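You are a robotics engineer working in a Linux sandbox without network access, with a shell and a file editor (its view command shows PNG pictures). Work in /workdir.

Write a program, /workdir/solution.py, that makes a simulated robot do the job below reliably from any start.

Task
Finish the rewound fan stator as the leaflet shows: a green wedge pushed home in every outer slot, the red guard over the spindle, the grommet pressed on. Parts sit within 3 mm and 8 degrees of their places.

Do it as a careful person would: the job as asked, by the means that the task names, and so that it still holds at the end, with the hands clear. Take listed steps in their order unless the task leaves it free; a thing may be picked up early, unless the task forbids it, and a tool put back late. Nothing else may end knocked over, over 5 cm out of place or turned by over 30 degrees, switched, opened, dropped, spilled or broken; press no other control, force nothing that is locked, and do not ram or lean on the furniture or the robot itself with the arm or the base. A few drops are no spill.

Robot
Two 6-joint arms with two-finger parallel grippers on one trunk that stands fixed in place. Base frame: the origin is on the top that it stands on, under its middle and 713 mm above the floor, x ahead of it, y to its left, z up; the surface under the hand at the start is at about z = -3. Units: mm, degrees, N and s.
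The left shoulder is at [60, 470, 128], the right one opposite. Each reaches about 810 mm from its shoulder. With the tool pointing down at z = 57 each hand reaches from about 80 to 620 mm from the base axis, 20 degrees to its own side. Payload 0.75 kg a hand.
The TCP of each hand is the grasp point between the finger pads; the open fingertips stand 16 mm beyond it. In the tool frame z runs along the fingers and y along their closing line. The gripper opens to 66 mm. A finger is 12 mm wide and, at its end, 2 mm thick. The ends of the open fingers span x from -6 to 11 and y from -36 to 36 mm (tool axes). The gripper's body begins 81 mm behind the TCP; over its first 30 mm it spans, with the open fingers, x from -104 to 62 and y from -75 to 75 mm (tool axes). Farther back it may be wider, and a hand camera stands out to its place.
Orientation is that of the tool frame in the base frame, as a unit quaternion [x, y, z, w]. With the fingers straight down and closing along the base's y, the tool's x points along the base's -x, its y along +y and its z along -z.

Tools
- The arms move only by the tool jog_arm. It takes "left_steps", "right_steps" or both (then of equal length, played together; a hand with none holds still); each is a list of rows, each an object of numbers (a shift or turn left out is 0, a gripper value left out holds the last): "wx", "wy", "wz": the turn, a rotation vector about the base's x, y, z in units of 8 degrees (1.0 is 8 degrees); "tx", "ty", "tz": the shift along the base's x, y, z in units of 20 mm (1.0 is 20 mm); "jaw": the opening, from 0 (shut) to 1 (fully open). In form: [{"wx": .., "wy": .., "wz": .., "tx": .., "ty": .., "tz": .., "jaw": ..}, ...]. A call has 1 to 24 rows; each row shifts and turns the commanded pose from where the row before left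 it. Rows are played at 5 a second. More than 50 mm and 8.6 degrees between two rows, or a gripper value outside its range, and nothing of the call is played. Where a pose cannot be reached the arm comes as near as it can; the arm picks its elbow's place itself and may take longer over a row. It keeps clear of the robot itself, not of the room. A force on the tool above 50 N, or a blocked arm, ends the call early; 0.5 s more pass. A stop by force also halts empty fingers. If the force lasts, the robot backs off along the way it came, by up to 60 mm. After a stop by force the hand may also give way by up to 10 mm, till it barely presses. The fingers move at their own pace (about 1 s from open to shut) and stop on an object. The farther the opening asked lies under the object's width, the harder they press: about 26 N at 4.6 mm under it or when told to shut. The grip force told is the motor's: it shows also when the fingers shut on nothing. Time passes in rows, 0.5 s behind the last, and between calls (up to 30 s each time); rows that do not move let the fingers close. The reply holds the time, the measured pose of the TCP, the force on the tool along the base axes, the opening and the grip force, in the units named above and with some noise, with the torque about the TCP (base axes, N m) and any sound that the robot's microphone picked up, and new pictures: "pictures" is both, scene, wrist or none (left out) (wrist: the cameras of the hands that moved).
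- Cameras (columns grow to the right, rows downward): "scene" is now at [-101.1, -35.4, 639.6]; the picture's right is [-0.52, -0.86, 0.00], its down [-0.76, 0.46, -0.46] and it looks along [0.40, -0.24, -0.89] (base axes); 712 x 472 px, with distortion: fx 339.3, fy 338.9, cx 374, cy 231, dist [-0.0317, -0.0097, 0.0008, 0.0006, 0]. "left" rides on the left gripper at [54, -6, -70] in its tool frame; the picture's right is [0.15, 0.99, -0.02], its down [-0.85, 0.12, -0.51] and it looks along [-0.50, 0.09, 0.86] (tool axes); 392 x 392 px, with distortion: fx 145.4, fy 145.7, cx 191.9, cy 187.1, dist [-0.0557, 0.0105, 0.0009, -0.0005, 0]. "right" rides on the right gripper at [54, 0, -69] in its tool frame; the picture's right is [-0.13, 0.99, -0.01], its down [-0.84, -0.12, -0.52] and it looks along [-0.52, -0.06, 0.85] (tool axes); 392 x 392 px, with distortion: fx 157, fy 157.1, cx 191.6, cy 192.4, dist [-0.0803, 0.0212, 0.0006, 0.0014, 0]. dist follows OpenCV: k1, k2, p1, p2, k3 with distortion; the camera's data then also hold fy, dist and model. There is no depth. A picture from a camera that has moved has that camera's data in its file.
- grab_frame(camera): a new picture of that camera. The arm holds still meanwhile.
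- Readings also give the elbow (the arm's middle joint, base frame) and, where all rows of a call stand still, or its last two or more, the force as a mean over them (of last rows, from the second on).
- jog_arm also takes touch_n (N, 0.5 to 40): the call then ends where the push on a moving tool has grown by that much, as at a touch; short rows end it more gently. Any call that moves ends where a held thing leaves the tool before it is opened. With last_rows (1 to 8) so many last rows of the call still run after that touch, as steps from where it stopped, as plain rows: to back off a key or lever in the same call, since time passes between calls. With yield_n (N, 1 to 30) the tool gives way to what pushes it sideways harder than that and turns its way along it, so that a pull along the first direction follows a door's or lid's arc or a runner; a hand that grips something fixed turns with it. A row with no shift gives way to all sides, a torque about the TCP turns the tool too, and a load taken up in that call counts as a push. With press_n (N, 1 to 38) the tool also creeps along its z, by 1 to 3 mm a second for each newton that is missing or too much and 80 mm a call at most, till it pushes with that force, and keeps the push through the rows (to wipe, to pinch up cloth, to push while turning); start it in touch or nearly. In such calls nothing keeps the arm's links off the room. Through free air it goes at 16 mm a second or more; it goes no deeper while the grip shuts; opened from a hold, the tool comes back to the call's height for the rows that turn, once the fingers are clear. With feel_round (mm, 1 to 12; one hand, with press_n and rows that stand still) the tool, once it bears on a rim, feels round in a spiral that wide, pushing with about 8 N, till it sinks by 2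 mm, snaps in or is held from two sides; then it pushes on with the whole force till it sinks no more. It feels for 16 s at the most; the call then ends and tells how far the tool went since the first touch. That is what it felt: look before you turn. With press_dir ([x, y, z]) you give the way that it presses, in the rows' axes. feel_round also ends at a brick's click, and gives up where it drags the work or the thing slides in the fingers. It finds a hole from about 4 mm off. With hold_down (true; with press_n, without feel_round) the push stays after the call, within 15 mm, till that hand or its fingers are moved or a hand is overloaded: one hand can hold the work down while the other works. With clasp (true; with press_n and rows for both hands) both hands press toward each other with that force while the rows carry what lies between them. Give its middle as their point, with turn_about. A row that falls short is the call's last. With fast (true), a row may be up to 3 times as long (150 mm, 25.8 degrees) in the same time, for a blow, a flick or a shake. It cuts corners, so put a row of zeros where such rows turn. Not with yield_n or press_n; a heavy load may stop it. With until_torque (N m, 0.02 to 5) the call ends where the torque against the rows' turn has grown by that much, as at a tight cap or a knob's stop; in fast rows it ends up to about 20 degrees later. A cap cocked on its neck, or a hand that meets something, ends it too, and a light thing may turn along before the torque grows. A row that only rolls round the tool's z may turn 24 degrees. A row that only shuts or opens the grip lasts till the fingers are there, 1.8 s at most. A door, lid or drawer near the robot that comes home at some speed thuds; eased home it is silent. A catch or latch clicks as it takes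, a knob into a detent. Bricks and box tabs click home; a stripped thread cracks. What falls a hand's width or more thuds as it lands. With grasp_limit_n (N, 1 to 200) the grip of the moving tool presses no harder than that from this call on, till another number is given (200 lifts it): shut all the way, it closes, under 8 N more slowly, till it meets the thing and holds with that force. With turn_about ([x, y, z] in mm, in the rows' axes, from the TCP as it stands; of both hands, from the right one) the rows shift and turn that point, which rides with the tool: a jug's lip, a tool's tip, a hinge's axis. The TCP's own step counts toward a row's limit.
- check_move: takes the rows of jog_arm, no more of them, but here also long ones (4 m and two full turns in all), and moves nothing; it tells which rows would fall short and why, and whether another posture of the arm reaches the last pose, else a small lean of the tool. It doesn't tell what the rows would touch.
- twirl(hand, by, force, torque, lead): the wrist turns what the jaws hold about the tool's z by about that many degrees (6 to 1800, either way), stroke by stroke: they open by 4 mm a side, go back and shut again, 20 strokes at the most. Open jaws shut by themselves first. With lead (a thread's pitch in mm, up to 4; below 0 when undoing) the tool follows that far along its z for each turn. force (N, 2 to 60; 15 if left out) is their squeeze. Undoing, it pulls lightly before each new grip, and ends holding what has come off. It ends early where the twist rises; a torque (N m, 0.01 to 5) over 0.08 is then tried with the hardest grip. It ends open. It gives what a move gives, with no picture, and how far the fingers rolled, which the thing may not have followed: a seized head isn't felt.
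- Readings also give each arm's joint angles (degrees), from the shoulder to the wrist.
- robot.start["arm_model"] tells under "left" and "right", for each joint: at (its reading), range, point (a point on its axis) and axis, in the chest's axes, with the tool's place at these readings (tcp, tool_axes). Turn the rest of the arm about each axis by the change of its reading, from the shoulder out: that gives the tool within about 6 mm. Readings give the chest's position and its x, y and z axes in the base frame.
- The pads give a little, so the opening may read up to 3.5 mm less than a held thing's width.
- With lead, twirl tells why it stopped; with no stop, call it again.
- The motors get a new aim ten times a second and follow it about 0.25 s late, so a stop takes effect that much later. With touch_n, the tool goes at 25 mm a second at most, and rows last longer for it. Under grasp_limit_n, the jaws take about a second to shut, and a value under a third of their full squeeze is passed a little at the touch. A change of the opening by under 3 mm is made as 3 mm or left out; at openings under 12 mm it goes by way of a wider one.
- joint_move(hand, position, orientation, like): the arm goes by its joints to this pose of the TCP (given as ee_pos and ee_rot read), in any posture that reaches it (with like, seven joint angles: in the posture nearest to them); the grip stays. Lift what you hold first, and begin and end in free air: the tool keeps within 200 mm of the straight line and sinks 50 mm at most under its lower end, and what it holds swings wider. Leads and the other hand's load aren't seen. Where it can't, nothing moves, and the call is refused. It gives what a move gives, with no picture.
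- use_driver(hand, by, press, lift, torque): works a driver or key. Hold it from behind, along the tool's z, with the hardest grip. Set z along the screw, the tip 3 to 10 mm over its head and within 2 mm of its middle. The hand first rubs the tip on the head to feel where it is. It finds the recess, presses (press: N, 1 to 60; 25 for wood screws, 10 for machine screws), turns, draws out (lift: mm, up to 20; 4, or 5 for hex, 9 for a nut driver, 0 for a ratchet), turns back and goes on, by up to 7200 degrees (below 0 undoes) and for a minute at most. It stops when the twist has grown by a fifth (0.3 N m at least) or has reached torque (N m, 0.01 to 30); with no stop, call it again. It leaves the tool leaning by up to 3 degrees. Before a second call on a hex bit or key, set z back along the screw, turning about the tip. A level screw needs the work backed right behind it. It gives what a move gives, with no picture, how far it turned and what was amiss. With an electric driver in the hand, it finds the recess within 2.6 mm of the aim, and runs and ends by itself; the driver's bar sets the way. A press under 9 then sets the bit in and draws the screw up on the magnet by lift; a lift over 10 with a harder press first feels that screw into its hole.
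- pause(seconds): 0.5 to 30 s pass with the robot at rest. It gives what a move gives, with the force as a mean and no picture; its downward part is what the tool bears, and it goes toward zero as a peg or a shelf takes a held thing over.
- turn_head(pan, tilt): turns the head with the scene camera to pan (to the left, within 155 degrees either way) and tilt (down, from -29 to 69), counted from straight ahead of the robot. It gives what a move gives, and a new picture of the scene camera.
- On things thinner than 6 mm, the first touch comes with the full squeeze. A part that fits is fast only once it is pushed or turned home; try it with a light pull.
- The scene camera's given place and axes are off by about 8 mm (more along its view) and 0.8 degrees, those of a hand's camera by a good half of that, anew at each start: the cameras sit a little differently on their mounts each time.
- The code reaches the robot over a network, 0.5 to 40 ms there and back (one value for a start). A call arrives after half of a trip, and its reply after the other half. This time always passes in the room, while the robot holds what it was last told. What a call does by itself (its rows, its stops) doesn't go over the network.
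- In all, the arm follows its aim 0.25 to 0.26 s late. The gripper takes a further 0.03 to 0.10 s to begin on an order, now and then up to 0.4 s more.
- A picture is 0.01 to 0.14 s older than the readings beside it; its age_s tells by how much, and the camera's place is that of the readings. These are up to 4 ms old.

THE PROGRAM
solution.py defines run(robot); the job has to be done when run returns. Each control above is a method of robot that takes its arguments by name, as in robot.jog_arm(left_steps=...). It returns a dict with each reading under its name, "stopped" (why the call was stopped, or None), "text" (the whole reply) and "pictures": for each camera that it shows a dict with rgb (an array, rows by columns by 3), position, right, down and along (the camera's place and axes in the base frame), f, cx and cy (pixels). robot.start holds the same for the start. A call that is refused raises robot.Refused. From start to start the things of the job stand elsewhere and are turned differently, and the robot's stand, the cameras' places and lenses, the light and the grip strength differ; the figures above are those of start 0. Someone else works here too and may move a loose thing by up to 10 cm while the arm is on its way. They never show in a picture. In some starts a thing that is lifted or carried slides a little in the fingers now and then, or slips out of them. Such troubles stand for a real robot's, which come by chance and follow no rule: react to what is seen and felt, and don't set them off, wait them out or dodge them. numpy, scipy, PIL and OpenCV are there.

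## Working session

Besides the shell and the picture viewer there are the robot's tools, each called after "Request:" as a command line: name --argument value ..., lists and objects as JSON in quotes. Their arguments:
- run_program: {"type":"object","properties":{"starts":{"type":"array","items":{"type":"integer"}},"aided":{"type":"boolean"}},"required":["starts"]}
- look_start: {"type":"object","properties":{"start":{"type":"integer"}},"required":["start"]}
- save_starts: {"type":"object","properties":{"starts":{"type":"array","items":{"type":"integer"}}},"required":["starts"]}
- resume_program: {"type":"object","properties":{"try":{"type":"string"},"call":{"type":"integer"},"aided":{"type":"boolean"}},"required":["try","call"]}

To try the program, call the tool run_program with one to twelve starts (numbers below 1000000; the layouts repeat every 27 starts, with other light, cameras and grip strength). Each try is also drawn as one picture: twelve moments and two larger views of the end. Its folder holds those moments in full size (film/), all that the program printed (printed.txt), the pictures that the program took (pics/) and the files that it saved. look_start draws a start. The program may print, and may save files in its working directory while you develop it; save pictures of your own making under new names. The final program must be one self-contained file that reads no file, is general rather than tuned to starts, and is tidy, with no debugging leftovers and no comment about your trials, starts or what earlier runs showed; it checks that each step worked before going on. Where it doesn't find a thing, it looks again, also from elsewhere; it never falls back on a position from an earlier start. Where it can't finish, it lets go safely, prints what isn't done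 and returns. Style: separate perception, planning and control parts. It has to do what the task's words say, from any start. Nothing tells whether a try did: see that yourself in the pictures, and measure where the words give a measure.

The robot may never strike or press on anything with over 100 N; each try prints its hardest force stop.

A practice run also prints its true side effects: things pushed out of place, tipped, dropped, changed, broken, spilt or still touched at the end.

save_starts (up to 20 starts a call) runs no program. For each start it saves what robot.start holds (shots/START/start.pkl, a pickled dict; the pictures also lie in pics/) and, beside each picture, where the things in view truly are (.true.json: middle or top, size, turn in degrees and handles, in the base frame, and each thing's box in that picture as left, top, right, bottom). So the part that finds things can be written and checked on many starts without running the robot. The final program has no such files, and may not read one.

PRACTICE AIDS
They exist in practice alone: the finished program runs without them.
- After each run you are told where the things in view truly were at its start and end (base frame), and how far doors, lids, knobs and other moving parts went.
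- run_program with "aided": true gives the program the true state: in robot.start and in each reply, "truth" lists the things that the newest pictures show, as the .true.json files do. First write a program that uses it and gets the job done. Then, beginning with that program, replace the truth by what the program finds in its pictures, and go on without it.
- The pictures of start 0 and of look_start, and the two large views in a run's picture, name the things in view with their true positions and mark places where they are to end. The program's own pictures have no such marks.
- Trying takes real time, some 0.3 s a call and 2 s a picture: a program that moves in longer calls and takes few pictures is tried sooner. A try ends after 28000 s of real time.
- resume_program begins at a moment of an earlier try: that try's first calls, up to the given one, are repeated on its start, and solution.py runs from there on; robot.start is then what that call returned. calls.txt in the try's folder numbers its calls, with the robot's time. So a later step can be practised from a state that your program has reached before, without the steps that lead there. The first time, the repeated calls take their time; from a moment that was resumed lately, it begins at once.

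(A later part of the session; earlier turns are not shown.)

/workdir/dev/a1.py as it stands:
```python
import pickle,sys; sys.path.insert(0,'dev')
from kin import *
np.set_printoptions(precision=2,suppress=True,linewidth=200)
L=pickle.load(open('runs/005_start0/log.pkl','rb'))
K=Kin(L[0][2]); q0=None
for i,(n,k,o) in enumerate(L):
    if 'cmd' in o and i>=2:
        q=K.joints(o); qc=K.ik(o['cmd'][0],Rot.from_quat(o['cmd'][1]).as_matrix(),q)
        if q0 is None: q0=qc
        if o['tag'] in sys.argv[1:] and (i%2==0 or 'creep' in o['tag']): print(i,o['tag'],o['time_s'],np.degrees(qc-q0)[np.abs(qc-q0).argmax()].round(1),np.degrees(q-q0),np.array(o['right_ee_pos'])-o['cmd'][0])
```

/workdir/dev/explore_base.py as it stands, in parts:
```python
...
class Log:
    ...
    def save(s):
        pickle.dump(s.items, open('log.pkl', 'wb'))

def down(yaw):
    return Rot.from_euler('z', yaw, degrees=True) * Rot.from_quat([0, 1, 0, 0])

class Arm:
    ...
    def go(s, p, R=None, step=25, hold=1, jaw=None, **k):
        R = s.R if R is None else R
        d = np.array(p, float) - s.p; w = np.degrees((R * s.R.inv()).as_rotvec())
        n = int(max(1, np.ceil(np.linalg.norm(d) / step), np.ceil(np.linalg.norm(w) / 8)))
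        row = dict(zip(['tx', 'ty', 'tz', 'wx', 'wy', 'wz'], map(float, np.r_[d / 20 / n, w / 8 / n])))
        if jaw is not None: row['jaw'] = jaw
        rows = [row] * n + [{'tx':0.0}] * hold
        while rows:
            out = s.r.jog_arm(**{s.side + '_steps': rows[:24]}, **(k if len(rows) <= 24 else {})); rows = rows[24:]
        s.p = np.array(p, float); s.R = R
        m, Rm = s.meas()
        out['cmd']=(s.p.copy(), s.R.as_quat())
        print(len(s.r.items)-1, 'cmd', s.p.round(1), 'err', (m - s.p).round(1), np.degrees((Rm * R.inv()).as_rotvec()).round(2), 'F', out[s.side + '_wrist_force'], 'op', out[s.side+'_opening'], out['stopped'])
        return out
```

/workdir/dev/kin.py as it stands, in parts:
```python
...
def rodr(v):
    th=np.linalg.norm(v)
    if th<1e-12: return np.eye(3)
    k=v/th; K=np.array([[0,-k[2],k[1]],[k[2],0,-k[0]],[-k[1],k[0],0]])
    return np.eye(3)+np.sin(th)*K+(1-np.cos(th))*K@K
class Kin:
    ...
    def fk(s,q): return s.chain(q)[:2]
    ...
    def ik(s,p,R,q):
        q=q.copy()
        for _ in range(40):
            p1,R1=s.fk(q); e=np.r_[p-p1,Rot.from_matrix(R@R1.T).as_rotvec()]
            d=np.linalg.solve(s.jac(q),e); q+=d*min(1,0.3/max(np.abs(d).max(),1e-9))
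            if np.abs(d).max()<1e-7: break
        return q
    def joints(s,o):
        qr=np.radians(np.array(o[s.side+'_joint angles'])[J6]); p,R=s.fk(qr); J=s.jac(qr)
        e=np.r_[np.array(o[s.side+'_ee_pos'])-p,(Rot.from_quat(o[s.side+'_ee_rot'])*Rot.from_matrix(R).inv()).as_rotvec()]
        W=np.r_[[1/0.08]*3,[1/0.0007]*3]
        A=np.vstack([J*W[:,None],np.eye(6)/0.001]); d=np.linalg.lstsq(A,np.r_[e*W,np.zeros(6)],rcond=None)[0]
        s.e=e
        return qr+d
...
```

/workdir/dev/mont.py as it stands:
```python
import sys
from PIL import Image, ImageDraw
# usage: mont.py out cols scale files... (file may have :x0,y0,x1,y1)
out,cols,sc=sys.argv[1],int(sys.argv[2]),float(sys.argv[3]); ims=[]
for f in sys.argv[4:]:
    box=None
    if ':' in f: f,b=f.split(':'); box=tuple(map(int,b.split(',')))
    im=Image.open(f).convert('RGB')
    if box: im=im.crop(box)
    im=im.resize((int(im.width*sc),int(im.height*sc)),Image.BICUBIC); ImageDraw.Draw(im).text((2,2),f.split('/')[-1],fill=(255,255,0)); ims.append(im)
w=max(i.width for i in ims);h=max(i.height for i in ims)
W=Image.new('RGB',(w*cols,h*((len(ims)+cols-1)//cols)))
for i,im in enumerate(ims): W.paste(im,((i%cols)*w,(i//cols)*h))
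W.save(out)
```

```bash
cd /workdir; P=runs/004_start0/pics; python3 dev/mont.py dev/m.png 2 6 $P/009_right.png:55,30,175,150 $P/017_right.png:160,30,280,150; python3 dev/a1.py j2 j3 | cut -c1-80
```

```text
76 j2 91.1 0.6 [ 0.36 -0.73  0.65 -0.64  0.04  0.42] [-0.18  0.27  4.25]
78 j2 92.6 1.2 [ 0.36 -0.55  1.21 -0.59  0.14  0.41] [-0.36  0.07  3.26]
80 j2 94.1 1.8 [ 0.36 -0.6   2.01 -0.56  0.13  0.4 ] [-0.72 -1.01  2.64]
82 j2 95.6 2.4 [ 0.38 -0.62  2.49 -0.56  0.17  0.42] [-0.68 -0.36  3.27]
84 j2 97.1 1.8 [ 0.4  -0.55  2.38 -0.51  0.22  0.33] [-1.72 -3.41  0.74]
86 j2 98.5 1.2 [ 0.39 -0.53  1.77 -0.63  0.41  0.36] [-1.46 -4.13  0.66]
88 j2 100.0 0.6 [ 0.33 -0.55  1.08 -0.42  0.44  0.41] [-1.68 -3.63  1.15]
90 j2 101.5 0.0 [ 0.36 -0.55  0.62 -0.53  0.5   0.46] [-1.8 -4.7  0.5]
92 j2 103.0 -0.6 [ 0.35 -0.48  0.01 -0.67  0.44  0.46] [-1.31 -4.54  0.11]
94 j2 104.5 -1.2 [ 0.31 -0.46 -0.5  -0.54  0.39  0.35] [-1.52 -4.85 -0.51]
96 j2 106.0 -1.8 [ 0.32 -0.45 -1.12 -0.56  0.24  0.37] [-1.41 -4.24 -0.47]
98 j2 107.5 -2.4 [ 0.12 -0.5  -1.8  -0.48  0.42  0.11] [-0.5  -4.59  0.23]
100 j2 109.0 -1.8 [ 0.33 -0.51 -1.78 -0.69  0.27  0.52] [-0.11 -0.74  3.03]
102 j2 110.5 -1.2 [ 0.33 -0.48 -1.02 -0.66  0.14  0.51] [-0.32 -1.15  2.09]
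104 j2 112.0 -0.6 [ 0.32 -0.47 -0.39 -0.68  0.12  0.52] [-0.21 -1.24  1.91]
106 j2 113.5 0.0 [ 0.32 -0.49  0.02 -0.62  0.23  0.5 ] [-0.2 -0.5  2.9]
108 j3 115.0 0.6 [ 0.33 -0.49  0.07 -0.27  0.15  0.66] [ 0.48 -0.68  2.59]
110 j3 116.5 1.2 [ 0.37 -0.5   0.18  0.33  0.31  0.54] [-0.14 -1.86  2.17]
112 j3 117.9 1.8 [ 0.36 -0.5   0.19  0.95  0.31  0.6 ] [-0.06 -1.86  2.12]
114 j3 119.4 2.4 [ 0.37 -0.52  0.24  1.54  0.3   0.76] [-0.19 -2.16  1.96]
116 j3 120.9 1.8 [ 0.34 -0.48  0.23  1.63  0.4   0.57] [-2.16 -1.96  1.82]
118 j3 122.4 1.2 [ 0.35 -0.51  0.24  0.82  0.24  0.67] [-1.44 -1.56  1.97]
120 j3 123.9 0.6 [ 0.31 -0.46  0.22  0.28  0.28  0.59] [-1.42 -1.58  1.79]
122 j3 125.3 0.0 [ 0.31 -0.44  0.19 -0.32  0.27  0.58] [-1.3 -1.4  1.8]
124 j3 126.8 -0.6 [ 0.29 -0.5   0.25 -0.91  0.27  0.57] [-1.38 -1.73  1.89]
126 j3 128.3 -1.2 [ 0.26 -0.5   0.27 -1.42  0.19  0.56] [-1.37 -1.57  1.77]
128 j3 129.8 -1.8 [ 0.26 -0.46  0.24 -2.08  0.22  0.53] [-1.16 -1.52  1.72]
130 j3 131.3 -2.4 [ 0.2  -0.49  0.24 -2.56  0.26  0.49] [-1.15 -1.68  1.86]
132 j3 132.8 -1.8 [ 0.31 -0.49  0.24 -2.55  0.26  0.59] [-0.06 -1.92  1.92]
134 j3 134.3 -1.2 [ 0.35 -0.54  0.29 -2.09  0.28  0.73] [ 0.03 -2.27  2.07]
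136 j3 135.7 -0.6 [ 0.31 -0.48  0.24 -1.38  0.28  0.64] [ 0.02 -2.03  1.89]
138 j3 137.2 0.0 [ 0.32 -0.49  0.23 -0.78  0.22  0.69] [-0.  -1.8  1.9]
```

View /workdir/dev/m.png

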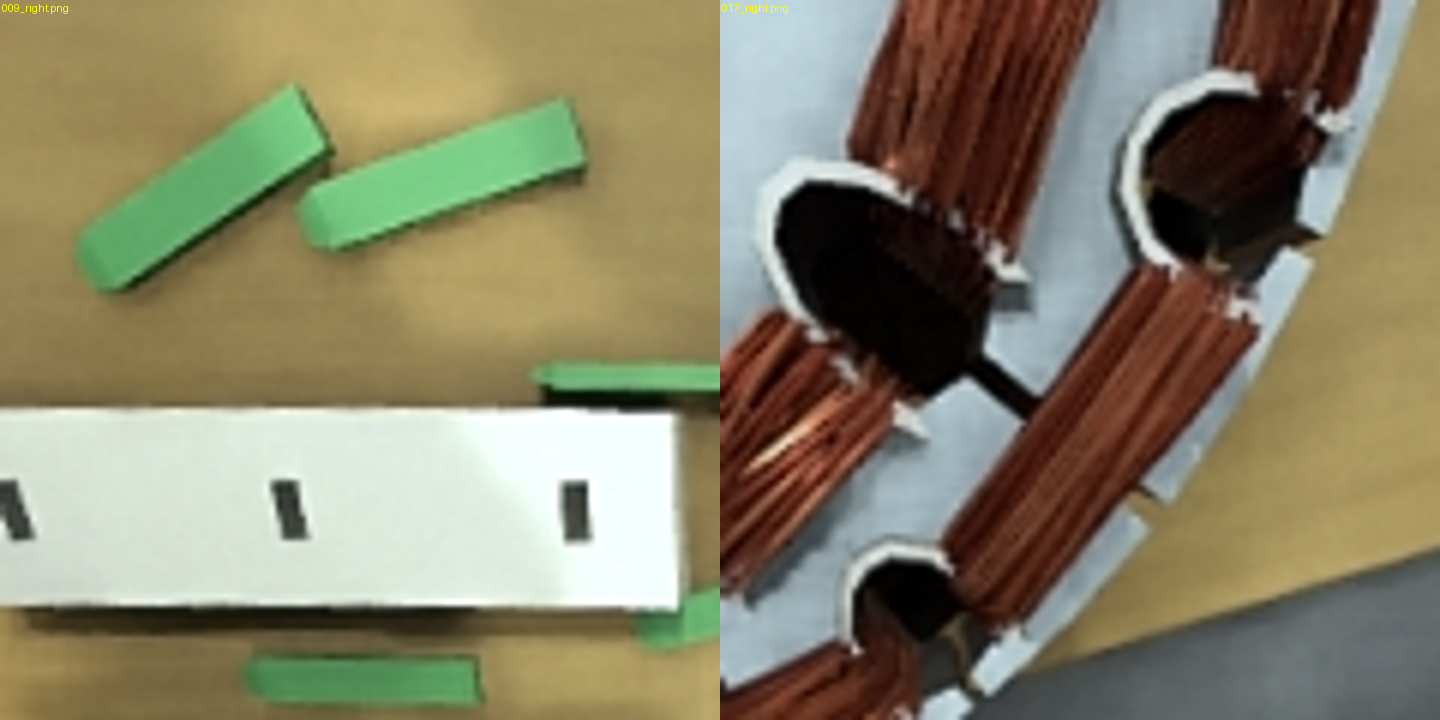

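```bash
cd /workdir; sed -i "s/^        print(len(s.r.items)-1, 'cmd'/        0 and print(len(s.r.items)-1, 'cmd'/" dev/explore_base.py; cat dev/explore_base.py dev/kin.py > solution.py; cat >> solution.py <<'E'

def run(robot):
    r = Log(robot)
    rng=np.random.default_rng(1)
    try:
        a = Arm(r); K = Kin(robot.start)
        T={t['name']:t for t in robot.start['truth']}
        c=np.array(T['rewound fan stator']['centre']); c[2]=0
        r.tag='high'
        a.go(c+[-20,0,220],down(0),pictures='wrist')
        for i in range(40):
            yaw=rng.uniform(-100,200) if i%4==0 else yaw+rng.uniform(-15,15)
            yaw=np.clip(yaw,-90,190)
            R=Rot.from_rotvec(np.r_[rng.uniform(-15,15,2),0],degrees=True)*down(yaw)
            p=c+[rng.uniform(-70,30),rng.uniform(-130,130),rng.uniform(175,230)]
            if i%4==0:
                a.go(c+[-20,0,220],down(50))
            a.go(p,R,pictures='wrist')
        r.tag='ring'
        a.go(c+[-20,0,220],down(50))
        a.go(c+[-20,0,220],down(-60),jaw=0.1)
        for i,ang in enumerate(range(-150,91,30)):
            u=np.array([np.cos(np.radians(ang)),np.sin(np.radians(ang)),0])
            if i==0: a.go(c+u*80+[0,0,200],down(ang+90))
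            a.go(c+u*80+[0,0,110],down(ang+90),step=15,pictures='wrist')
        a.go(a.p+[0,0,100])
        a.go(c+[0,0,210],down(50))
        r.tag='back'
        p0=c+[0,-80,105]
        a.go(p0+[0,0,100],down(0)); o=a.go(p0,down(0),pictures='wrist')
        q0 = K.ik(a.p, a.R.as_matrix(), K.joints(o))
        for j in range(6):
            for d in [1,-1]:
                q=q0.copy(); q[j]+=np.radians(d*(2.5 if j==1 else 1.5)); p,R=K.fk(q); a.go(p,Rot.from_matrix(R),hold=1,pictures='wrist')
                a.go(p0,down(0),pictures='wrist')
        r.tag='close'
        a.go(p0+[0,0,100]); a.go(c+[85,0,200],down(0),jaw=1); a.go(c+[95,0,70],down(0),step=12,pictures='wrist')
        a.go(c+[100,0,45],down(0),step=8,pictures='wrist')
        a.go(c+[95,0,200],down(0))
        r.tag='fingers'
        a.go(c+[110,-60,200],down(0))
        for jaw in [1,0.75,0.5,0.25,0.12,0.0]:
            a.go(a.p,jaw=jaw,hold=4,pictures='wrist')
        r.tag='side'
        a.go([200,0,220],down(60))
        b=Arm(r,'left')
        RL=Rot.from_rotvec([-50,0,0],degrees=True)*down(-90)
        b.go([200,200,260],RL); b.go([200,55,235],RL,step=12)
        for yaw in [90,45,0]:
            a.go(a.p,down(yaw)); o=r.grab_frame(camera='left')
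        r.grab_frame(camera='scene')
    finally:
        r.save()
E
```

```text
(no output)
```

Request:
run_program --starts '[0,27]' --aided true

```text
start 0: the program ran to its end; ended at 201 s after 113 calls; force stops 0; side effects: none; picture: runs/006_start0/film.png
truly, at the start (base frame, mm): red guard disc middle [307.0, 82.0, 14.0], turned -140.0 degrees; black rubber grommet middle [335.0, -384.0, 13.0], turned -68.0 degrees; green slot wedge middle [254.0, -68.0, 23.0], turned -82.0 degrees; green slot wedge middle [250.0, -35.0, 23.0], turned 96.0 degrees; green slot wedge middle [245.0, -1.0, 23.0], turned 98.0 degrees; green slot wedge middle [297.0, -63.0, 23.0], turned -82.0 degrees; green slot wedge middle [292.0, -29.0, 23.0], turned 96.0 degrees; green slot wedge middle [293.0, 22.0, 23.0], turned 96.0 degrees; rewound fan stator middle [290.0, -169.0, 61.0], turned -82.0 degrees; stator leaflet middle [491.0, -137.0, 125.0], turned -82.0 degrees; wedging board middle [290.0, -169.0, 17.0], turned -82.0 degrees
truly, at the end (base frame, mm): red guard disc middle [307.0, 82.0, 14.0], turned -140.0 degrees; black rubber grommet middle [335.0, -384.0, 13.0], turned -68.0 degrees; green slot wedge middle [254.0, -68.0, 23.0], turned -82.0 degrees; green slot wedge middle [250.0, -35.0, 23.0], turned 96.0 degrees; green slot wedge middle [245.0, -1.0, 23.0], turned 98.0 degrees; green slot wedge middle [297.0, -63.0, 23.0], turned -82.0 degrees; green slot wedge middle [292.0, -29.0, 23.0], turned 96.0 degrees; green slot wedge middle [293.0, 22.0, 23.0], turned 96.0 degrees; green slot wedge middle [267.0, -286.0, 23.0], turned 88.0 degrees; green slot wedge middle [270.0, -307.0, 23.0], turned 120.0 degrees; green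 slot wedge middle [273.0, -334.0, 23.0], turned 111.0 degrees; green slot wedge middle [300.0, -269.0, 23.0], turned -62.0 degrees; green slot wedge middle [309.0, -324.0, 23.0], turned -88.0 degrees; green slot wedge middle [357.0, -332.0, 23.0], turned -106.0 degrees; rewound fan stator middle [290.0, -169.0, 61.0], turned -82.0 degrees; wedging board middle [290.0, -169.0, 17.0], turned -82.0 degrees
truly, parts that move: red side cutters handle turns from 0 (shut) to 38 (open) degrees: -0 at the start, -0 to -0 on the way, -0 at the end; orange side cutters handle turns from 0 (shut) to 38 (open) degrees: -0 at the start, -0 to -0 on the way, -0 at the end

start 27: the program ran to its end; ended at 203 s after 113 calls; force stops 0; side effects: none; picture: runs/006_start27/film.png
truly, at the start (base frame, mm): red guard disc middle [307.0, 82.0, 14.0], turned -140.0 degrees; black rubber grommet middle [335.0, -384.0, 13.0], turned -68.0 degrees; green slot wedge middle [254.0, -68.0, 23.0], turned -82.0 degrees; green slot wedge middle [250.0, -35.0, 23.0], turned 96.0 degrees; green slot wedge middle [245.0, -1.0, 23.0], turned 98.0 degrees; green slot wedge middle [297.0, -63.0, 23.0], turned -82.0 degrees; green slot wedge middle [292.0, -29.0, 23.0], turned 96.0 degrees; green slot wedge middle [294.0, 22.0, 23.0], turned 96.0 degrees; green slot wedge middle [267.0, -286.0, 23.0], turned 88.0 degrees; green slot wedge middle [270.0, -307.0, 23.0], turned 120.0 degrees; green slot wedge middle [273.0, -334.0, 23.0], turned 111.0 degrees; green slot wedge middle [300.0, -269.0, 23.0], turned -62.0 degrees; green slot wedge middle [309.0, -324.0, 23.0], turned -88.0 degrees; rewound fan stator middle [290.0, -169.0, 61.0], turned -82.0 degrees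; stator leaflet middle [491.0, -137.0, 125.0], turned -82.0 degrees; wedging board middle [290.0, -169.0, 17.0], turned -82.0 degrees
truly, at the end (base frame, mm): red guard disc middle [307.0, 82.0, 14.0], turned -140.0 degrees; black rubber grommet middle [335.0, -384.0, 13.0], turned -68.0 degrees; green slot wedge middle [254.0, -68.0, 23.0], turned -82.0 degrees; green slot wedge middle [250.0, -35.0, 23.0], turned 96.0 degrees; green slot wedge middle [245.0, -1.0, 23.0], turned 98.0 degrees; green slot wedge middle [297.0, -63.0, 23.0], turned -82.0 degrees; green slot wedge middle [292.0, -29.0, 23.0], turned 96.0 degrees; green slot wedge middle [294.0, 22.0, 23.0], turned 96.0 degrees; green slot wedge middle [267.0, -286.0, 23.0], turned 88.0 degrees; green slot wedge middle [270.0, -307.0, 23.0], turned 120.0 degrees; green slot wedge middle [273.0, -334.0, 23.0], turned 111.0 degrees; green slot wedge middle [300.0, -269.0, 23.0], turned -62.0 degrees; green slot wedge middle [309.0, -324.0, 23.0], turned -88.0 degrees; green slot wedge middle [357.0, -332.0, 23.0], turned -106.0 degrees; rewound fan stator middle [290.0, -169.0, 61.0], turned -82.0 degrees; wedging board middle [290.0, -169.0, 17.0], turned -82.0 degrees
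```

```bash
cd /workdir; cat > dev/cam.py <<'E'
import numpy as np, cv2, pickle
from scipy.spatial.transform import Rotation as Rot
class Cam:
    def __init__(s,pic):
        s.rgb=pic['rgb']; s.K=np.array([[pic['f'],0,pic['cx']],[0,pic.get('fy',pic['f']),pic['cy']],[0,0,1.]]); s.d=np.array(pic['dist'],float)
        s.R=Rot.from_matrix(np.array([pic['right'],pic['down'],pic['along']]).T).as_matrix(); s.p=np.array(pic['position'],float)
    def pix(s,c):
        z=np.maximum(c[...,2],1e-3); x=c[...,0]/z;y=c[...,1]/z; r2=np.minimum(x*x+y*y,6); k1,k2,p1,p2,k3=s.d
        g=1+r2*(k1+r2*(k2+r2*k3))
        return np.stack([s.K[0,0]*(x*g+2*p1*x*y+p2*(r2+2*x*x))+s.K[0,2],s.K[1,1]*(y*g+p1*(r2+2*y*y)+2*p2*x*y)+s.K[1,2]],-1)
    def proj(s,P): return s.pix((np.asarray(P,float)-s.p)@s.R)
    def rayc(s,uv):
        uv=np.asarray(uv,float); n=cv2.undistortPointsIter(uv.reshape(-1,1,2),s.K,s.d,None,None,(3,50,1e-8)).reshape(uv.shape)
        return np.concatenate([n,np.ones(uv.shape[:-1]+(1,))],-1)
    def ray(s,uv): return s.rayc(uv)@s.R.T
    def onz(s,uv,z):
        r=s.ray(uv); return s.p+r*((z-s.p[2])/r[...,2])[...,None]
def load(run,side='right'):
    L=pickle.load(open(f'runs/{run}/log.pkl','rb')); V=[]; last=None
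    for i,(n,k,o) in enumerate(L):
        if 'right_ee_pos' in o: last=o
        if side in o.get('pictures',{}):
            c=Cam(o['pictures'][side]); c.o=last; c.tag=o.get('tag','start'); c.i=i; V.append(c)
    return L,V
def mont(ims,cols,path,sc=1):
    ims=[cv2.resize(i,None,fx=sc,fy=sc,interpolation=cv2.INTER_CUBIC if sc>1 else cv2.INTER_AREA) for i in ims]
    h=max(i.shape[0] for i in ims);w=max(i.shape[1] for i in ims); W=np.zeros((h*((len(ims)+cols-1)//cols),w*cols,3),np.uint8)
    for k,i in enumerate(ims): W[k//cols*h:k//cols*h+i.shape[0],k%cols*w:k%cols*w+i.shape[1]]=i if i.ndim==3 else i[...,None]
    cv2.imwrite(path,W[...,::-1])
E
python3 - <<'E'
import sys; sys.path.insert(0,'dev')
from cam import *
L,V=load('006_start0'); _,VL=load('006_start0','left'); L2,V2=load('006_start27')
print([(i,v.tag) for i,v in enumerate(V) if i==0 or v.tag!=V[i-1].tag])
mont([v.rgb for v in VL[1:]]+[v.rgb for v in V2 if v.tag=='close']+[V2[44].rgb],3,'dev/m.png',1.3)
E
```

```text
[(0, 'start'), (1, 'high'), (42, 'ring'), (51, 'back'), (76, 'close'), (78, 'fingers')]
```

View /workdir/dev/m.png

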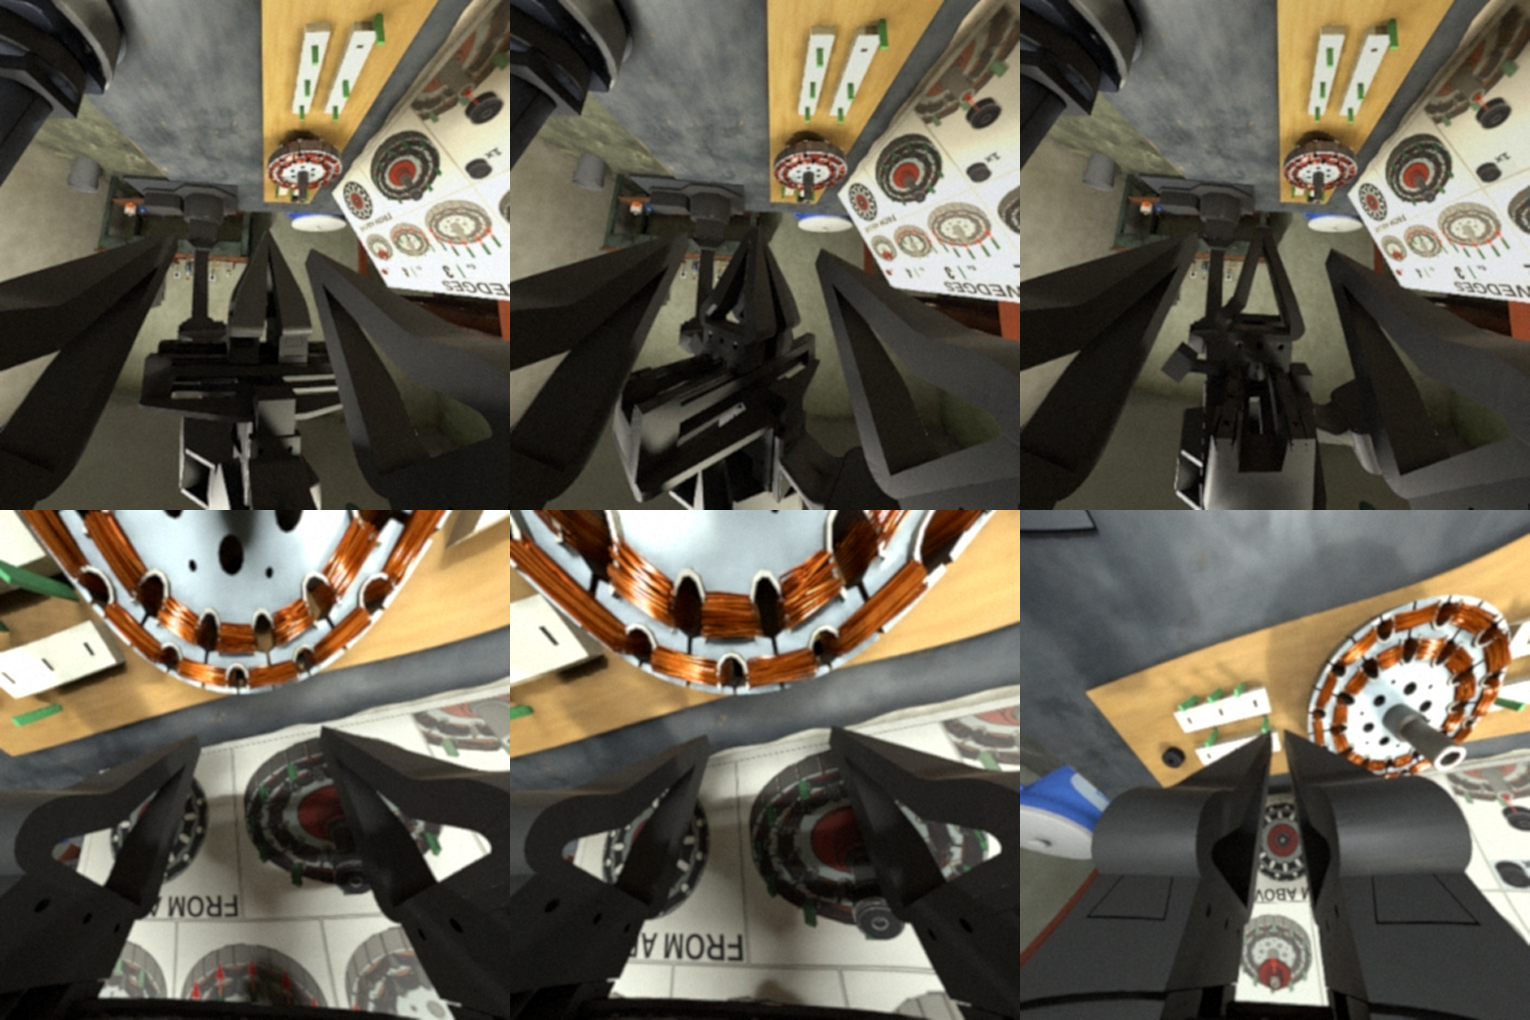

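```bash
cd /workdir; cat > dev/model.py <<'E'
import numpy as np, cv2
from scipy.ndimage import map_coordinates, gaussian_filter
from scipy.spatial.transform import Rotation as Rot
from kin import rodr
G=dict(bl=272.,bw=73.,bt=8.5,rx=138.5,ry=21.3,rl=44.,rw=11.,rh=14.,zf=46.,R=64.,hr=20.,hd=4.3,ha=30.,sr=24.,sd=1.3,sa=0.,top=102.,tr=7.5,ti=5.)
def seg(a,b,n,out):
    a,b=np.array(a,float),np.array(b,float); t=(np.arange(n)+.5)/n; L=np.linalg.norm(b-a); t=(2.5+t*(L-5))/L
    return a+t[:,None]*(b-a),np.tile(out,(n,1))
def rect(cx,cy,hl,hw,z,nl,nw):
    return [seg([cx-hl,cy+s*hw,z],[cx+hl,cy+s*hw,z],nl,[0,s,0]) for s in(1,-1)]+[seg([cx+s*hl,cy-hw,z],[cx+s*hl,cy+hw,z],nw,[s,0,0]) for s in(1,-1)]
def circ(cx,cy,r,z,n,sg=1,a0=0):
    a=(np.arange(n)+.5)/n*2*np.pi+a0; u=np.c_[np.cos(a),np.sin(a),0*a]
    return np.array([cx,cy,z])+r*u,sg*u
def model(g):
    P=[]
    def add(parts,k):
        for X,N in parts: P.append((X,N,np.full(len(X),k)))
    add(rect(0,0,g['bl'],g['bw'],0,50,14),0)
    add(rect(0,0,g['bl'],g['bw'],-g['bt'],50,14),1)
    for sx in(1,-1):
        for sy in(1,-1): add(rect(sx*g['rx'],sy*g['ry'],g['rl'],g['rw'],g['rh'],16,5),2)
    for k in range(6):
        a=np.radians(g['ha']+60*k); add([circ(g['hr']*np.cos(a),g['hr']*np.sin(a),g['hd'],g['zf'],12,-1)],3)
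    add([circ(0,0,g['R'],g['zf'],48)],4)
    add([circ(0,0,g['ti'],g['top'],12,-1)],5)
    return [np.concatenate(x) for x in zip(*P)]
def hidden_by_cyl(c,X,r,z0,z1):
    d=c-X; t0=np.clip((z0-X[:,2])/d[:,2],0,1); t1=np.clip((z1-X[:,2])/d[:,2],0,1)
    t=np.clip(-(X[:,:2]*d[:,:2]).sum(1)/((d[:,:2]**2).sum(1)+1e-9),t0,t1)
    return (t1>t0)&(np.linalg.norm(X[:,:2]+t[:,None]*d[:,:2],axis=1)<r)
def channels(rgb):
    f=rgb.astype(np.float32); f=cv2.GaussianBlur(f,(0,0),0.6)
    return [f[...,0]-f[...,2],f[...,2]]
def measure(v,g,rng,kinds=(0,2,3,4,5)):
    X,N,K=model(g); c=v.p
    ok=np.isin(K,kinds); facing=((c-X)*N).sum(1)>0
    ok&=~(np.isin(K,(0,2))&facing); ok&=~((K==1)&~facing)
    ok&=~((K<3)&hidden_by_cyl(c,X,g['R']+3,g['zf']-24,g['zf']+5)); ok&=~((K<5)&hidden_by_cyl(c,X,11,g['zf'],g['top']+2))
    T=np.cross([0,0,1],N); u=v.proj(X); t=v.proj(X+T*.1)-u; t/=np.linalg.norm(t,axis=1)[:,None]+1e-12; n=np.c_[t[:,1],-t[:,0]]
    mm=((v.proj(X+N*.1)-u)*n).sum(1)*10; n*=np.sign(mm)[:,None]; mm=np.abs(mm)
    H,W=v.rgb.shape[:2]; cc=(X-v.p)@v.R
    ok&=(cc[:,2]>10)&(u[:,0]>4)&(u[:,1]>4)&(u[:,0]<W-5)&(u[:,1]<H-5)&(np.hypot(cc[:,0],cc[:,1])<1.9*cc[:,2])
    ok&=~((K==4)&(((c-X)*N).sum(1)<-0.15*(c-X)[:,2]))
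    i=np.nonzero(ok)[0]
    i=i[~v.mask[u[i,1].astype(int),u[i,0].astype(int)]]
    if not hasattr(v,'ch'): v.ch=channels(v.rgb)
    s=np.arange(-rng-1,rng+1.01,0.5); S=u[i,None]+s[None,:,None]*n[i,None]
    pr=np.where((K[i]<2)[:,None],map_coordinates(v.ch[0],[S[...,1],S[...,0]],order=1,mode='nearest'),map_coordinates(v.ch[1],[S[...,1],S[...,0]],order=1,mode='nearest'))
    gr=pr[:,:-4]-pr[:,4:]; ss=s[2:-2]; k=gr.argmax(1); r=np.arange(len(i)); good=(k>0)&(k<len(ss)-1)&(gr[r,k]>10); k=np.clip(k,1,len(ss)-2)
    a,b,c_=gr[r,k-1],gr[r,k],gr[r,k+1]; off=ss[k]+0.25*(a-c_)/np.minimum(a-2*b+c_,-1e-6)
    i=i[good]; return i,u[i]+off[good,None]*n[i],n[i]
def refine(v,g,rngs=(8,5,3,2,2),kinds=(0,2,3,4,5),bias=np.zeros(6)):
    X,_,K=model(g)
    for rng in rngs:
        i,m,n=measure(v,g,rng,kinds)
        if len(i)<12: v.rms=9;v.m=(i,m,n);v.H=np.eye(6)*1e-9;return
        for it in range(5):
            u=v.proj(X[i]); r=((m-u)*n).sum(1)-bias[K[i]]; c=(X[i]-v.p)@v.R; J=[]
            for k in range(3): J.append(((v.pix(c-np.eye(3)[k]*.01)-u)*n).sum(1)/.01)
            for k in range(3): J.append(((v.pix(c-np.cross(np.eye(3)[k],c)*1e-4)-u)*n).sum(1)/1e-4)
            J=np.array(J).T; w=1/(1+(r/(rng*0.2))**2)**2
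            v.H=J.T@(J*w[:,None]); d=np.linalg.solve(v.H+np.diag([1e-3]*3+[10]*3),J.T@(w*r)); v.p=v.p+v.R@d[:3]; v.R=v.R@rodr(d[3:])
    v.m=(i,m,n); v.rms=np.median(np.abs(r))*1.48
def coarse(v,g):
    f=cv2.GaussianBlur(v.rgb.astype(np.float32),(0,0),1.5); ch=(f[...,0]-f[...,2])/(f.sum(2)+30)
    x,y=np.meshgrid(np.arange(-300,301,7.),np.arange(-100,75,5.)); x=x.ravel();y=y.ravel(); r=np.hypot(x,y)
    rack=(abs(abs(x)-g['rx'])<g['rl'])&(abs(abs(y)-g['ry'])<g['rw']); on=(abs(x)<g['bl'])&(abs(y)<g['bw'])
    z=np.where(r<64,g['zf'],np.where(rack,g['rh'],0)); val=np.where(r<32,0,np.where(rack|~on,0,1.)); X=np.c_[x,y,z]
    keep=((r<30)|(r>64))&~((r>64)&hidden_by_cyl(v.p,X,66,20,50)); X=X[keep];val=val[keep]; c=(X-v.p)@v.R; H,W=ch.shape
    def score(w):
        u=v.pix(c@rodr(np.radians(w))).round().astype(int); ok=(u[:,0]>=0)&(u[:,1]>=0)&(u[:,0]<W)&(u[:,1]<H); u=u[ok]; b=val[ok]; ok=~v.mask[u[:,1],u[:,0]]
        return np.corrcoef(ch[u[ok,1],u[ok,0]],b[ok])[0,1] if ok.sum()>50 else -1
    best=np.zeros(3)
    for st,n in((2.5,3),(1,2)):
        C=[best+st*np.array([a,b,d]) for a in range(-n,n+1) for b in range(-n,n+1) for d in range(-n,n+1)]; S=[score(w) for w in C]; best=C[int(np.nanargmax(S))]
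    v.R=v.R@rodr(np.radians(best)); return best,max(S)
def draw(v,g,sc=2):
    im=cv2.resize(v.rgb,None,fx=sc,fy=sc,interpolation=cv2.INTER_CUBIC); X=model(g)[0]
    for u in v.proj(X[((X-v.p)@v.R)[:,2]>20]): cv2.circle(im,tuple(((u+.5)*sc-.5).round().astype(int).tolist()),1,(0,255,255),-1)
    if hasattr(v,'m'):
        for u in v.m[1]: cv2.circle(im,tuple(((u+.5)*sc-.5).round().astype(int).tolist()),1,(255,0,255),-1)
    return im
def darkmask(v):
    f=cv2.GaussianBlur(v.rgb,(0,0),1).astype(int); m=((f.max(2)<50)&(f[...,0]-f[...,2]<12)).astype(np.uint8)
    m=cv2.morphologyEx(m,cv2.MORPH_OPEN,np.ones((3,3))); n,l=cv2.connectedComponents(m); m=np.isin(l,[k for k in np.unique(l[260:]) if k])
    return cv2.dilate(m.astype(np.uint8),np.ones((7,7)))>0
E
cat > dev/a2.py <<'E'
import sys; sys.path.insert(0,'dev')
from cam import *; from model import *
L,V=load('006_start0'); B=Rot.from_euler('z',-82,degrees=True).as_matrix(); b=np.array([290,-169,6.])
ims=[]
for k in [1,5,44,76]:
    v=V[k]; v.p=(v.p-b)@B; v.R=B.T@v.R; v.mask=darkmask(v); print(coarse(v,G)); refine(v,G,kinds=(0,2)); print(v.rms,len(v.m[0])); ims.append(draw(v,G)[:520])
mont(ims,2,'dev/m.png')
E
python3 dev/a2.py
```

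```text
(array([-2.5, -1. ,  0. ]), np.float64(0.7909794724065237))
0.2627639120778926 180
(array([-1.5, -1. ,  1. ]), np.float64(0.8158443974628903))
0.15839695529177464 176
(array([-2.5,  0. ,  1.5]), np.float64(0.8606725754980848))
0.07586578008431175 77
(array([-4. ,  1. ,  1.5]), np.float64(0.8948682907460142))
0.040658047379814835 33
```

View /workdir/dev/m.png

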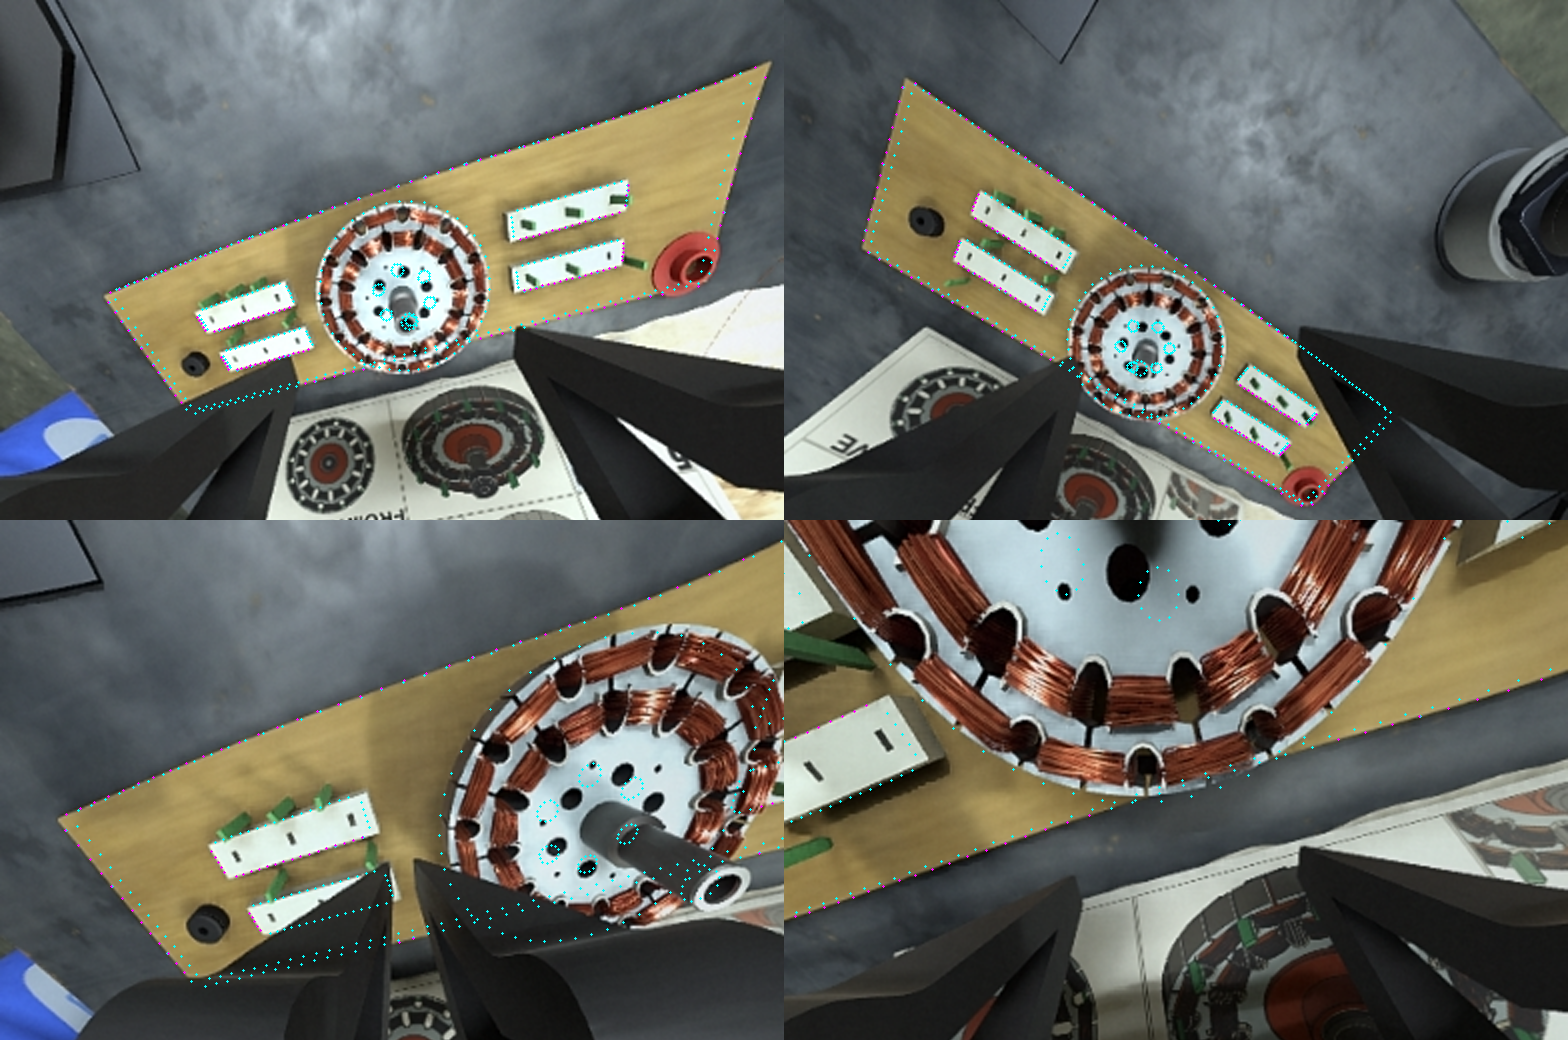

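```bash
cd /workdir; cat >> dev/model.py <<'E'
def ba(V,g,keys,rng,kinds,bias,its=4):
    for v in V: v.m=measure(v,g,rng,kinds)
    for it in range(its):
        X,_,K=model(g); dX=[model({**g,k:g[k]+.01})[0] for k in keys]; ng=len(keys)+2
        S=np.eye(ng)*1e-3; b=np.zeros(ng); back=[]; rs=[]
        for v in V:
            i,m,n=v.m; u=v.proj(X[i]); r=((m-u)*n).sum(1)-bias[K[i]]; c=(X[i]-v.p)@v.R; J=[]
            for k in range(3): J.append(((v.pix(c-np.eye(3)[k]*.01)-u)*n).sum(1)/.01)
            for k in range(3): J.append(((v.pix(c-np.cross(np.eye(3)[k],c)*1e-4)-u)*n).sum(1)/1e-4)
            J=np.array(J).T; Jg=np.array([((v.proj(D[i])-u)*n).sum(1)/.01 for D in dX]+[1.*(K[i]<2),1.*(K[i]>=2)]).T; w=1/(1+(r/(rng*0.2))**2)**2
            Hi=np.linalg.inv(J.T@(J*w[:,None])+np.diag([1e-3]*3+[10]*3)); C=J.T@(Jg*w[:,None]); e=J.T@(w*r)
            S+=Jg.T@(Jg*w[:,None])-C.T@Hi@C; b+=Jg.T@(w*r)-C.T@Hi@e; back.append((Hi,C,e)); rs.append(np.c_[r,K[i]]); v.rms=np.median(abs(r))*1.48; v.H=np.linalg.inv(Hi)
        dg=np.linalg.solve(S,b)
        for k,d in zip(keys,dg): g[k]+=d
        bias[:2]+=dg[-2]; bias[2:]+=dg[-1]
        for v,(Hi,C,e) in zip(V,back):
            d=Hi@(e-C@dg); v.p=v.p+v.R@d[:3]; v.R=v.R@rodr(d[3:])
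    rs=np.concatenate(rs); print({k:round(float(g[k]),2) for k in keys},bias[[0,2]].round(2),[(k,int((rs[:,1]==k).sum()),float(np.median(abs(rs[rs[:,1]==k,0])).round(2))) for k in kinds])
E
cat > dev/a2.py <<'E'
import sys; sys.path.insert(0,'dev')
from cam import *; from model import *
B=Rot.from_euler('z',-82,degrees=True).as_matrix(); b=np.array([290,-169,6.])
for run in ['006_start0','006_start27']:
    L,V=load(run); g=dict(G); bias=np.zeros(6)
    for v in V: v.p0,v.R0=v.p,v.R; v.p=(v.p-b)@B; v.R=B.T@v.R; v.mask=darkmask(v)
    H=V[1:42]
    for v in H: coarse(v,g); refine(v,g,kinds=(0,2))
    H1=[v for v in H if v.rms<0.4 and len(v.m[0])>120]; print(len(H1))
    for r in (3,2): ba(H1,g,['bw','rx','ry','rl','rw','rh'],r,(0,2),bias)
    for r in (4,3,2,2): ba(H1,g,['bw','rx','ry','rl','rw','rh','zf','R','hr','hd','ha','top','ti'],r,(0,2,3,4,5),bias)
    pickle.dump((V,H1,g,bias),open(f'dev/{run}.pkl','wb'))
E
time python3 dev/a2.py
```

```text
30
{'bw': 72.45, 'rx': 139.1, 'ry': 21.37, 'rl': 45.58, 'rw': 10.67, 'rh': 12.85} [0.34 0.12] [(0, 2388, 0.06), (2, 2350, 0.06)]
{'bw': 72.45, 'rx': 139.11, 'ry': 21.37, 'rl': 45.58, 'rw': 10.67, 'rh': 12.74} [0.29 0.14] [(0, 2276, 0.07), (2, 2356, 0.07)]
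{'bw': 72.47, 'rx': 139.09, 'ry': 21.39, 'rl': 45.58, 'rw': 10.61, 'rh': 12.72, 'zf': 49.18, 'R': 64.24, 'hr': 19.66, 'hd': 3.04, 'ha': 14.22, 'top': 103.13, 'ti': 4.49} [0.32 0.18] [(0, 2367, 0.08), (2, 2358, 0.08), (3, 732, 0.75), (4, 506, 0.14), (5, 349, 0.19)]
{'bw': 72.42, 'rx': 139.15, 'ry': 21.4, 'rl': 45.5, 'rw': 10.47, 'rh': 12.51, 'zf': 49.47, 'R': 64.14, 'hr': 19.96, 'hd': 4.27, 'ha': 12.04, 'top': 102.93, 'ti': 4.62} [0.34 0.29] [(0, 2285, 0.07), (2, 2341, 0.08), (3, 1561, 0.08), (4, 498, 0.11), (5, 344, 0.15)]
{'bw': 72.41, 'rx': 139.16, 'ry': 21.39, 'rl': 45.51, 'rw': 10.46, 'rh': 12.46, 'zf': 49.42, 'R': 64.13, 'hr': 19.95, 'hd': 4.3, 'ha': 12.04, 'top': 102.84, 'ti': 4.61} [0.34 0.29] [(0, 2247, 0.07), (2, 2346, 0.08), (3, 1552, 0.08), (4, 490, 0.11), (5, 332, 0.14)]
{'bw': 72.41, 'rx': 139.16, 'ry': 21.39, 'rl': 45.51, 'rw': 10.46, 'rh': 12.44, 'zf': 49.41, 'R': 64.13, 'hr': 19.95, 'hd': 4.31, 'ha': 12.04, 'top': 102.83, 'ti': 4.61} [0.34 0.29] [(0, 2244, 0.07), (2, 2346, 0.08), (3, 1553, 0.08), (4, 489, 0.12), (5, 331, 0.14)]
27
{'bw': 72.34, 'rx': 138.8, 'ry': 21.33, 'rl': 45.44, 'rw': 10.55, 'rh': 13.28} [0.61 0.45] [(0, 2161, 0.1), (2, 2159, 0.08)]
{'bw': 72.45, 'rx': 138.78, 'ry': 21.33, 'rl': 45.53, 'rw': 10.62, 'rh': 13.15} [0.51 0.39] [(0, 2071, 0.09), (2, 2137, 0.07)]
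{'bw': 72.44, 'rx': 138.73, 'ry': 21.32, 'rl': 45.49, 'rw': 10.58, 'rh': 13.26, 'zf': 49.82, 'R': 64.25, 'hr': 19.66, 'hd': 3.61, 'ha': 12.5, 'top': 103.75, 'ti': 4.24} [0.53 0.42] [(0, 2173, 0.1), (2, 2133, 0.09), (3, 737, 0.38), (4, 453, 0.16), (5, 314, 0.34)]
{'bw': 72.44, 'rx': 138.78, 'ry': 21.33, 'rl': 45.51, 'rw': 10.56, 'rh': 13.14, 'zf': 49.83, 'R': 64.26, 'hr': 19.9, 'hd': 3.92, 'ha': 11.97, 'top': 103.52, 'ti': 4.3} [0.51 0.43] [(0, 2094, 0.09), (2, 2124, 0.08), (3, 1382, 0.1), (4, 450, 0.18), (5, 315, 0.27)]
{'bw': 72.45, 'rx': 138.82, 'ry': 21.34, 'rl': 45.54, 'rw': 10.59, 'rh': 13.09, 'zf': 49.72, 'R': 64.3, 'hr': 19.92, 'hd': 3.91, 'ha': 11.95, 'top': 103.42, 'ti': 4.28} [0.5  0.41] [(0, 2058, 0.09), (2, 2141, 0.08), (3, 1385, 0.1), (4, 435, 0.16), (5, 314, 0.27)]
{'bw': 72.45, 'rx': 138.83, 'ry': 21.34, 'rl': 45.54, 'rw': 10.59, 'rh': 13.04, 'zf': 49.69, 'R': 64.3, 'hr': 19.92, 'hd': 3.92, 'ha': 11.95, 'top': 103.36, 'ti': 4.28} [0.5  0.41] [(0, 2056, 0.08), (2, 2122, 0.08), (3, 1384, 0.1), (4, 434, 0.17), (5, 316, 0.25)]
real	0m11.163s
user	0m10.999s
sys	0m0.464s
```

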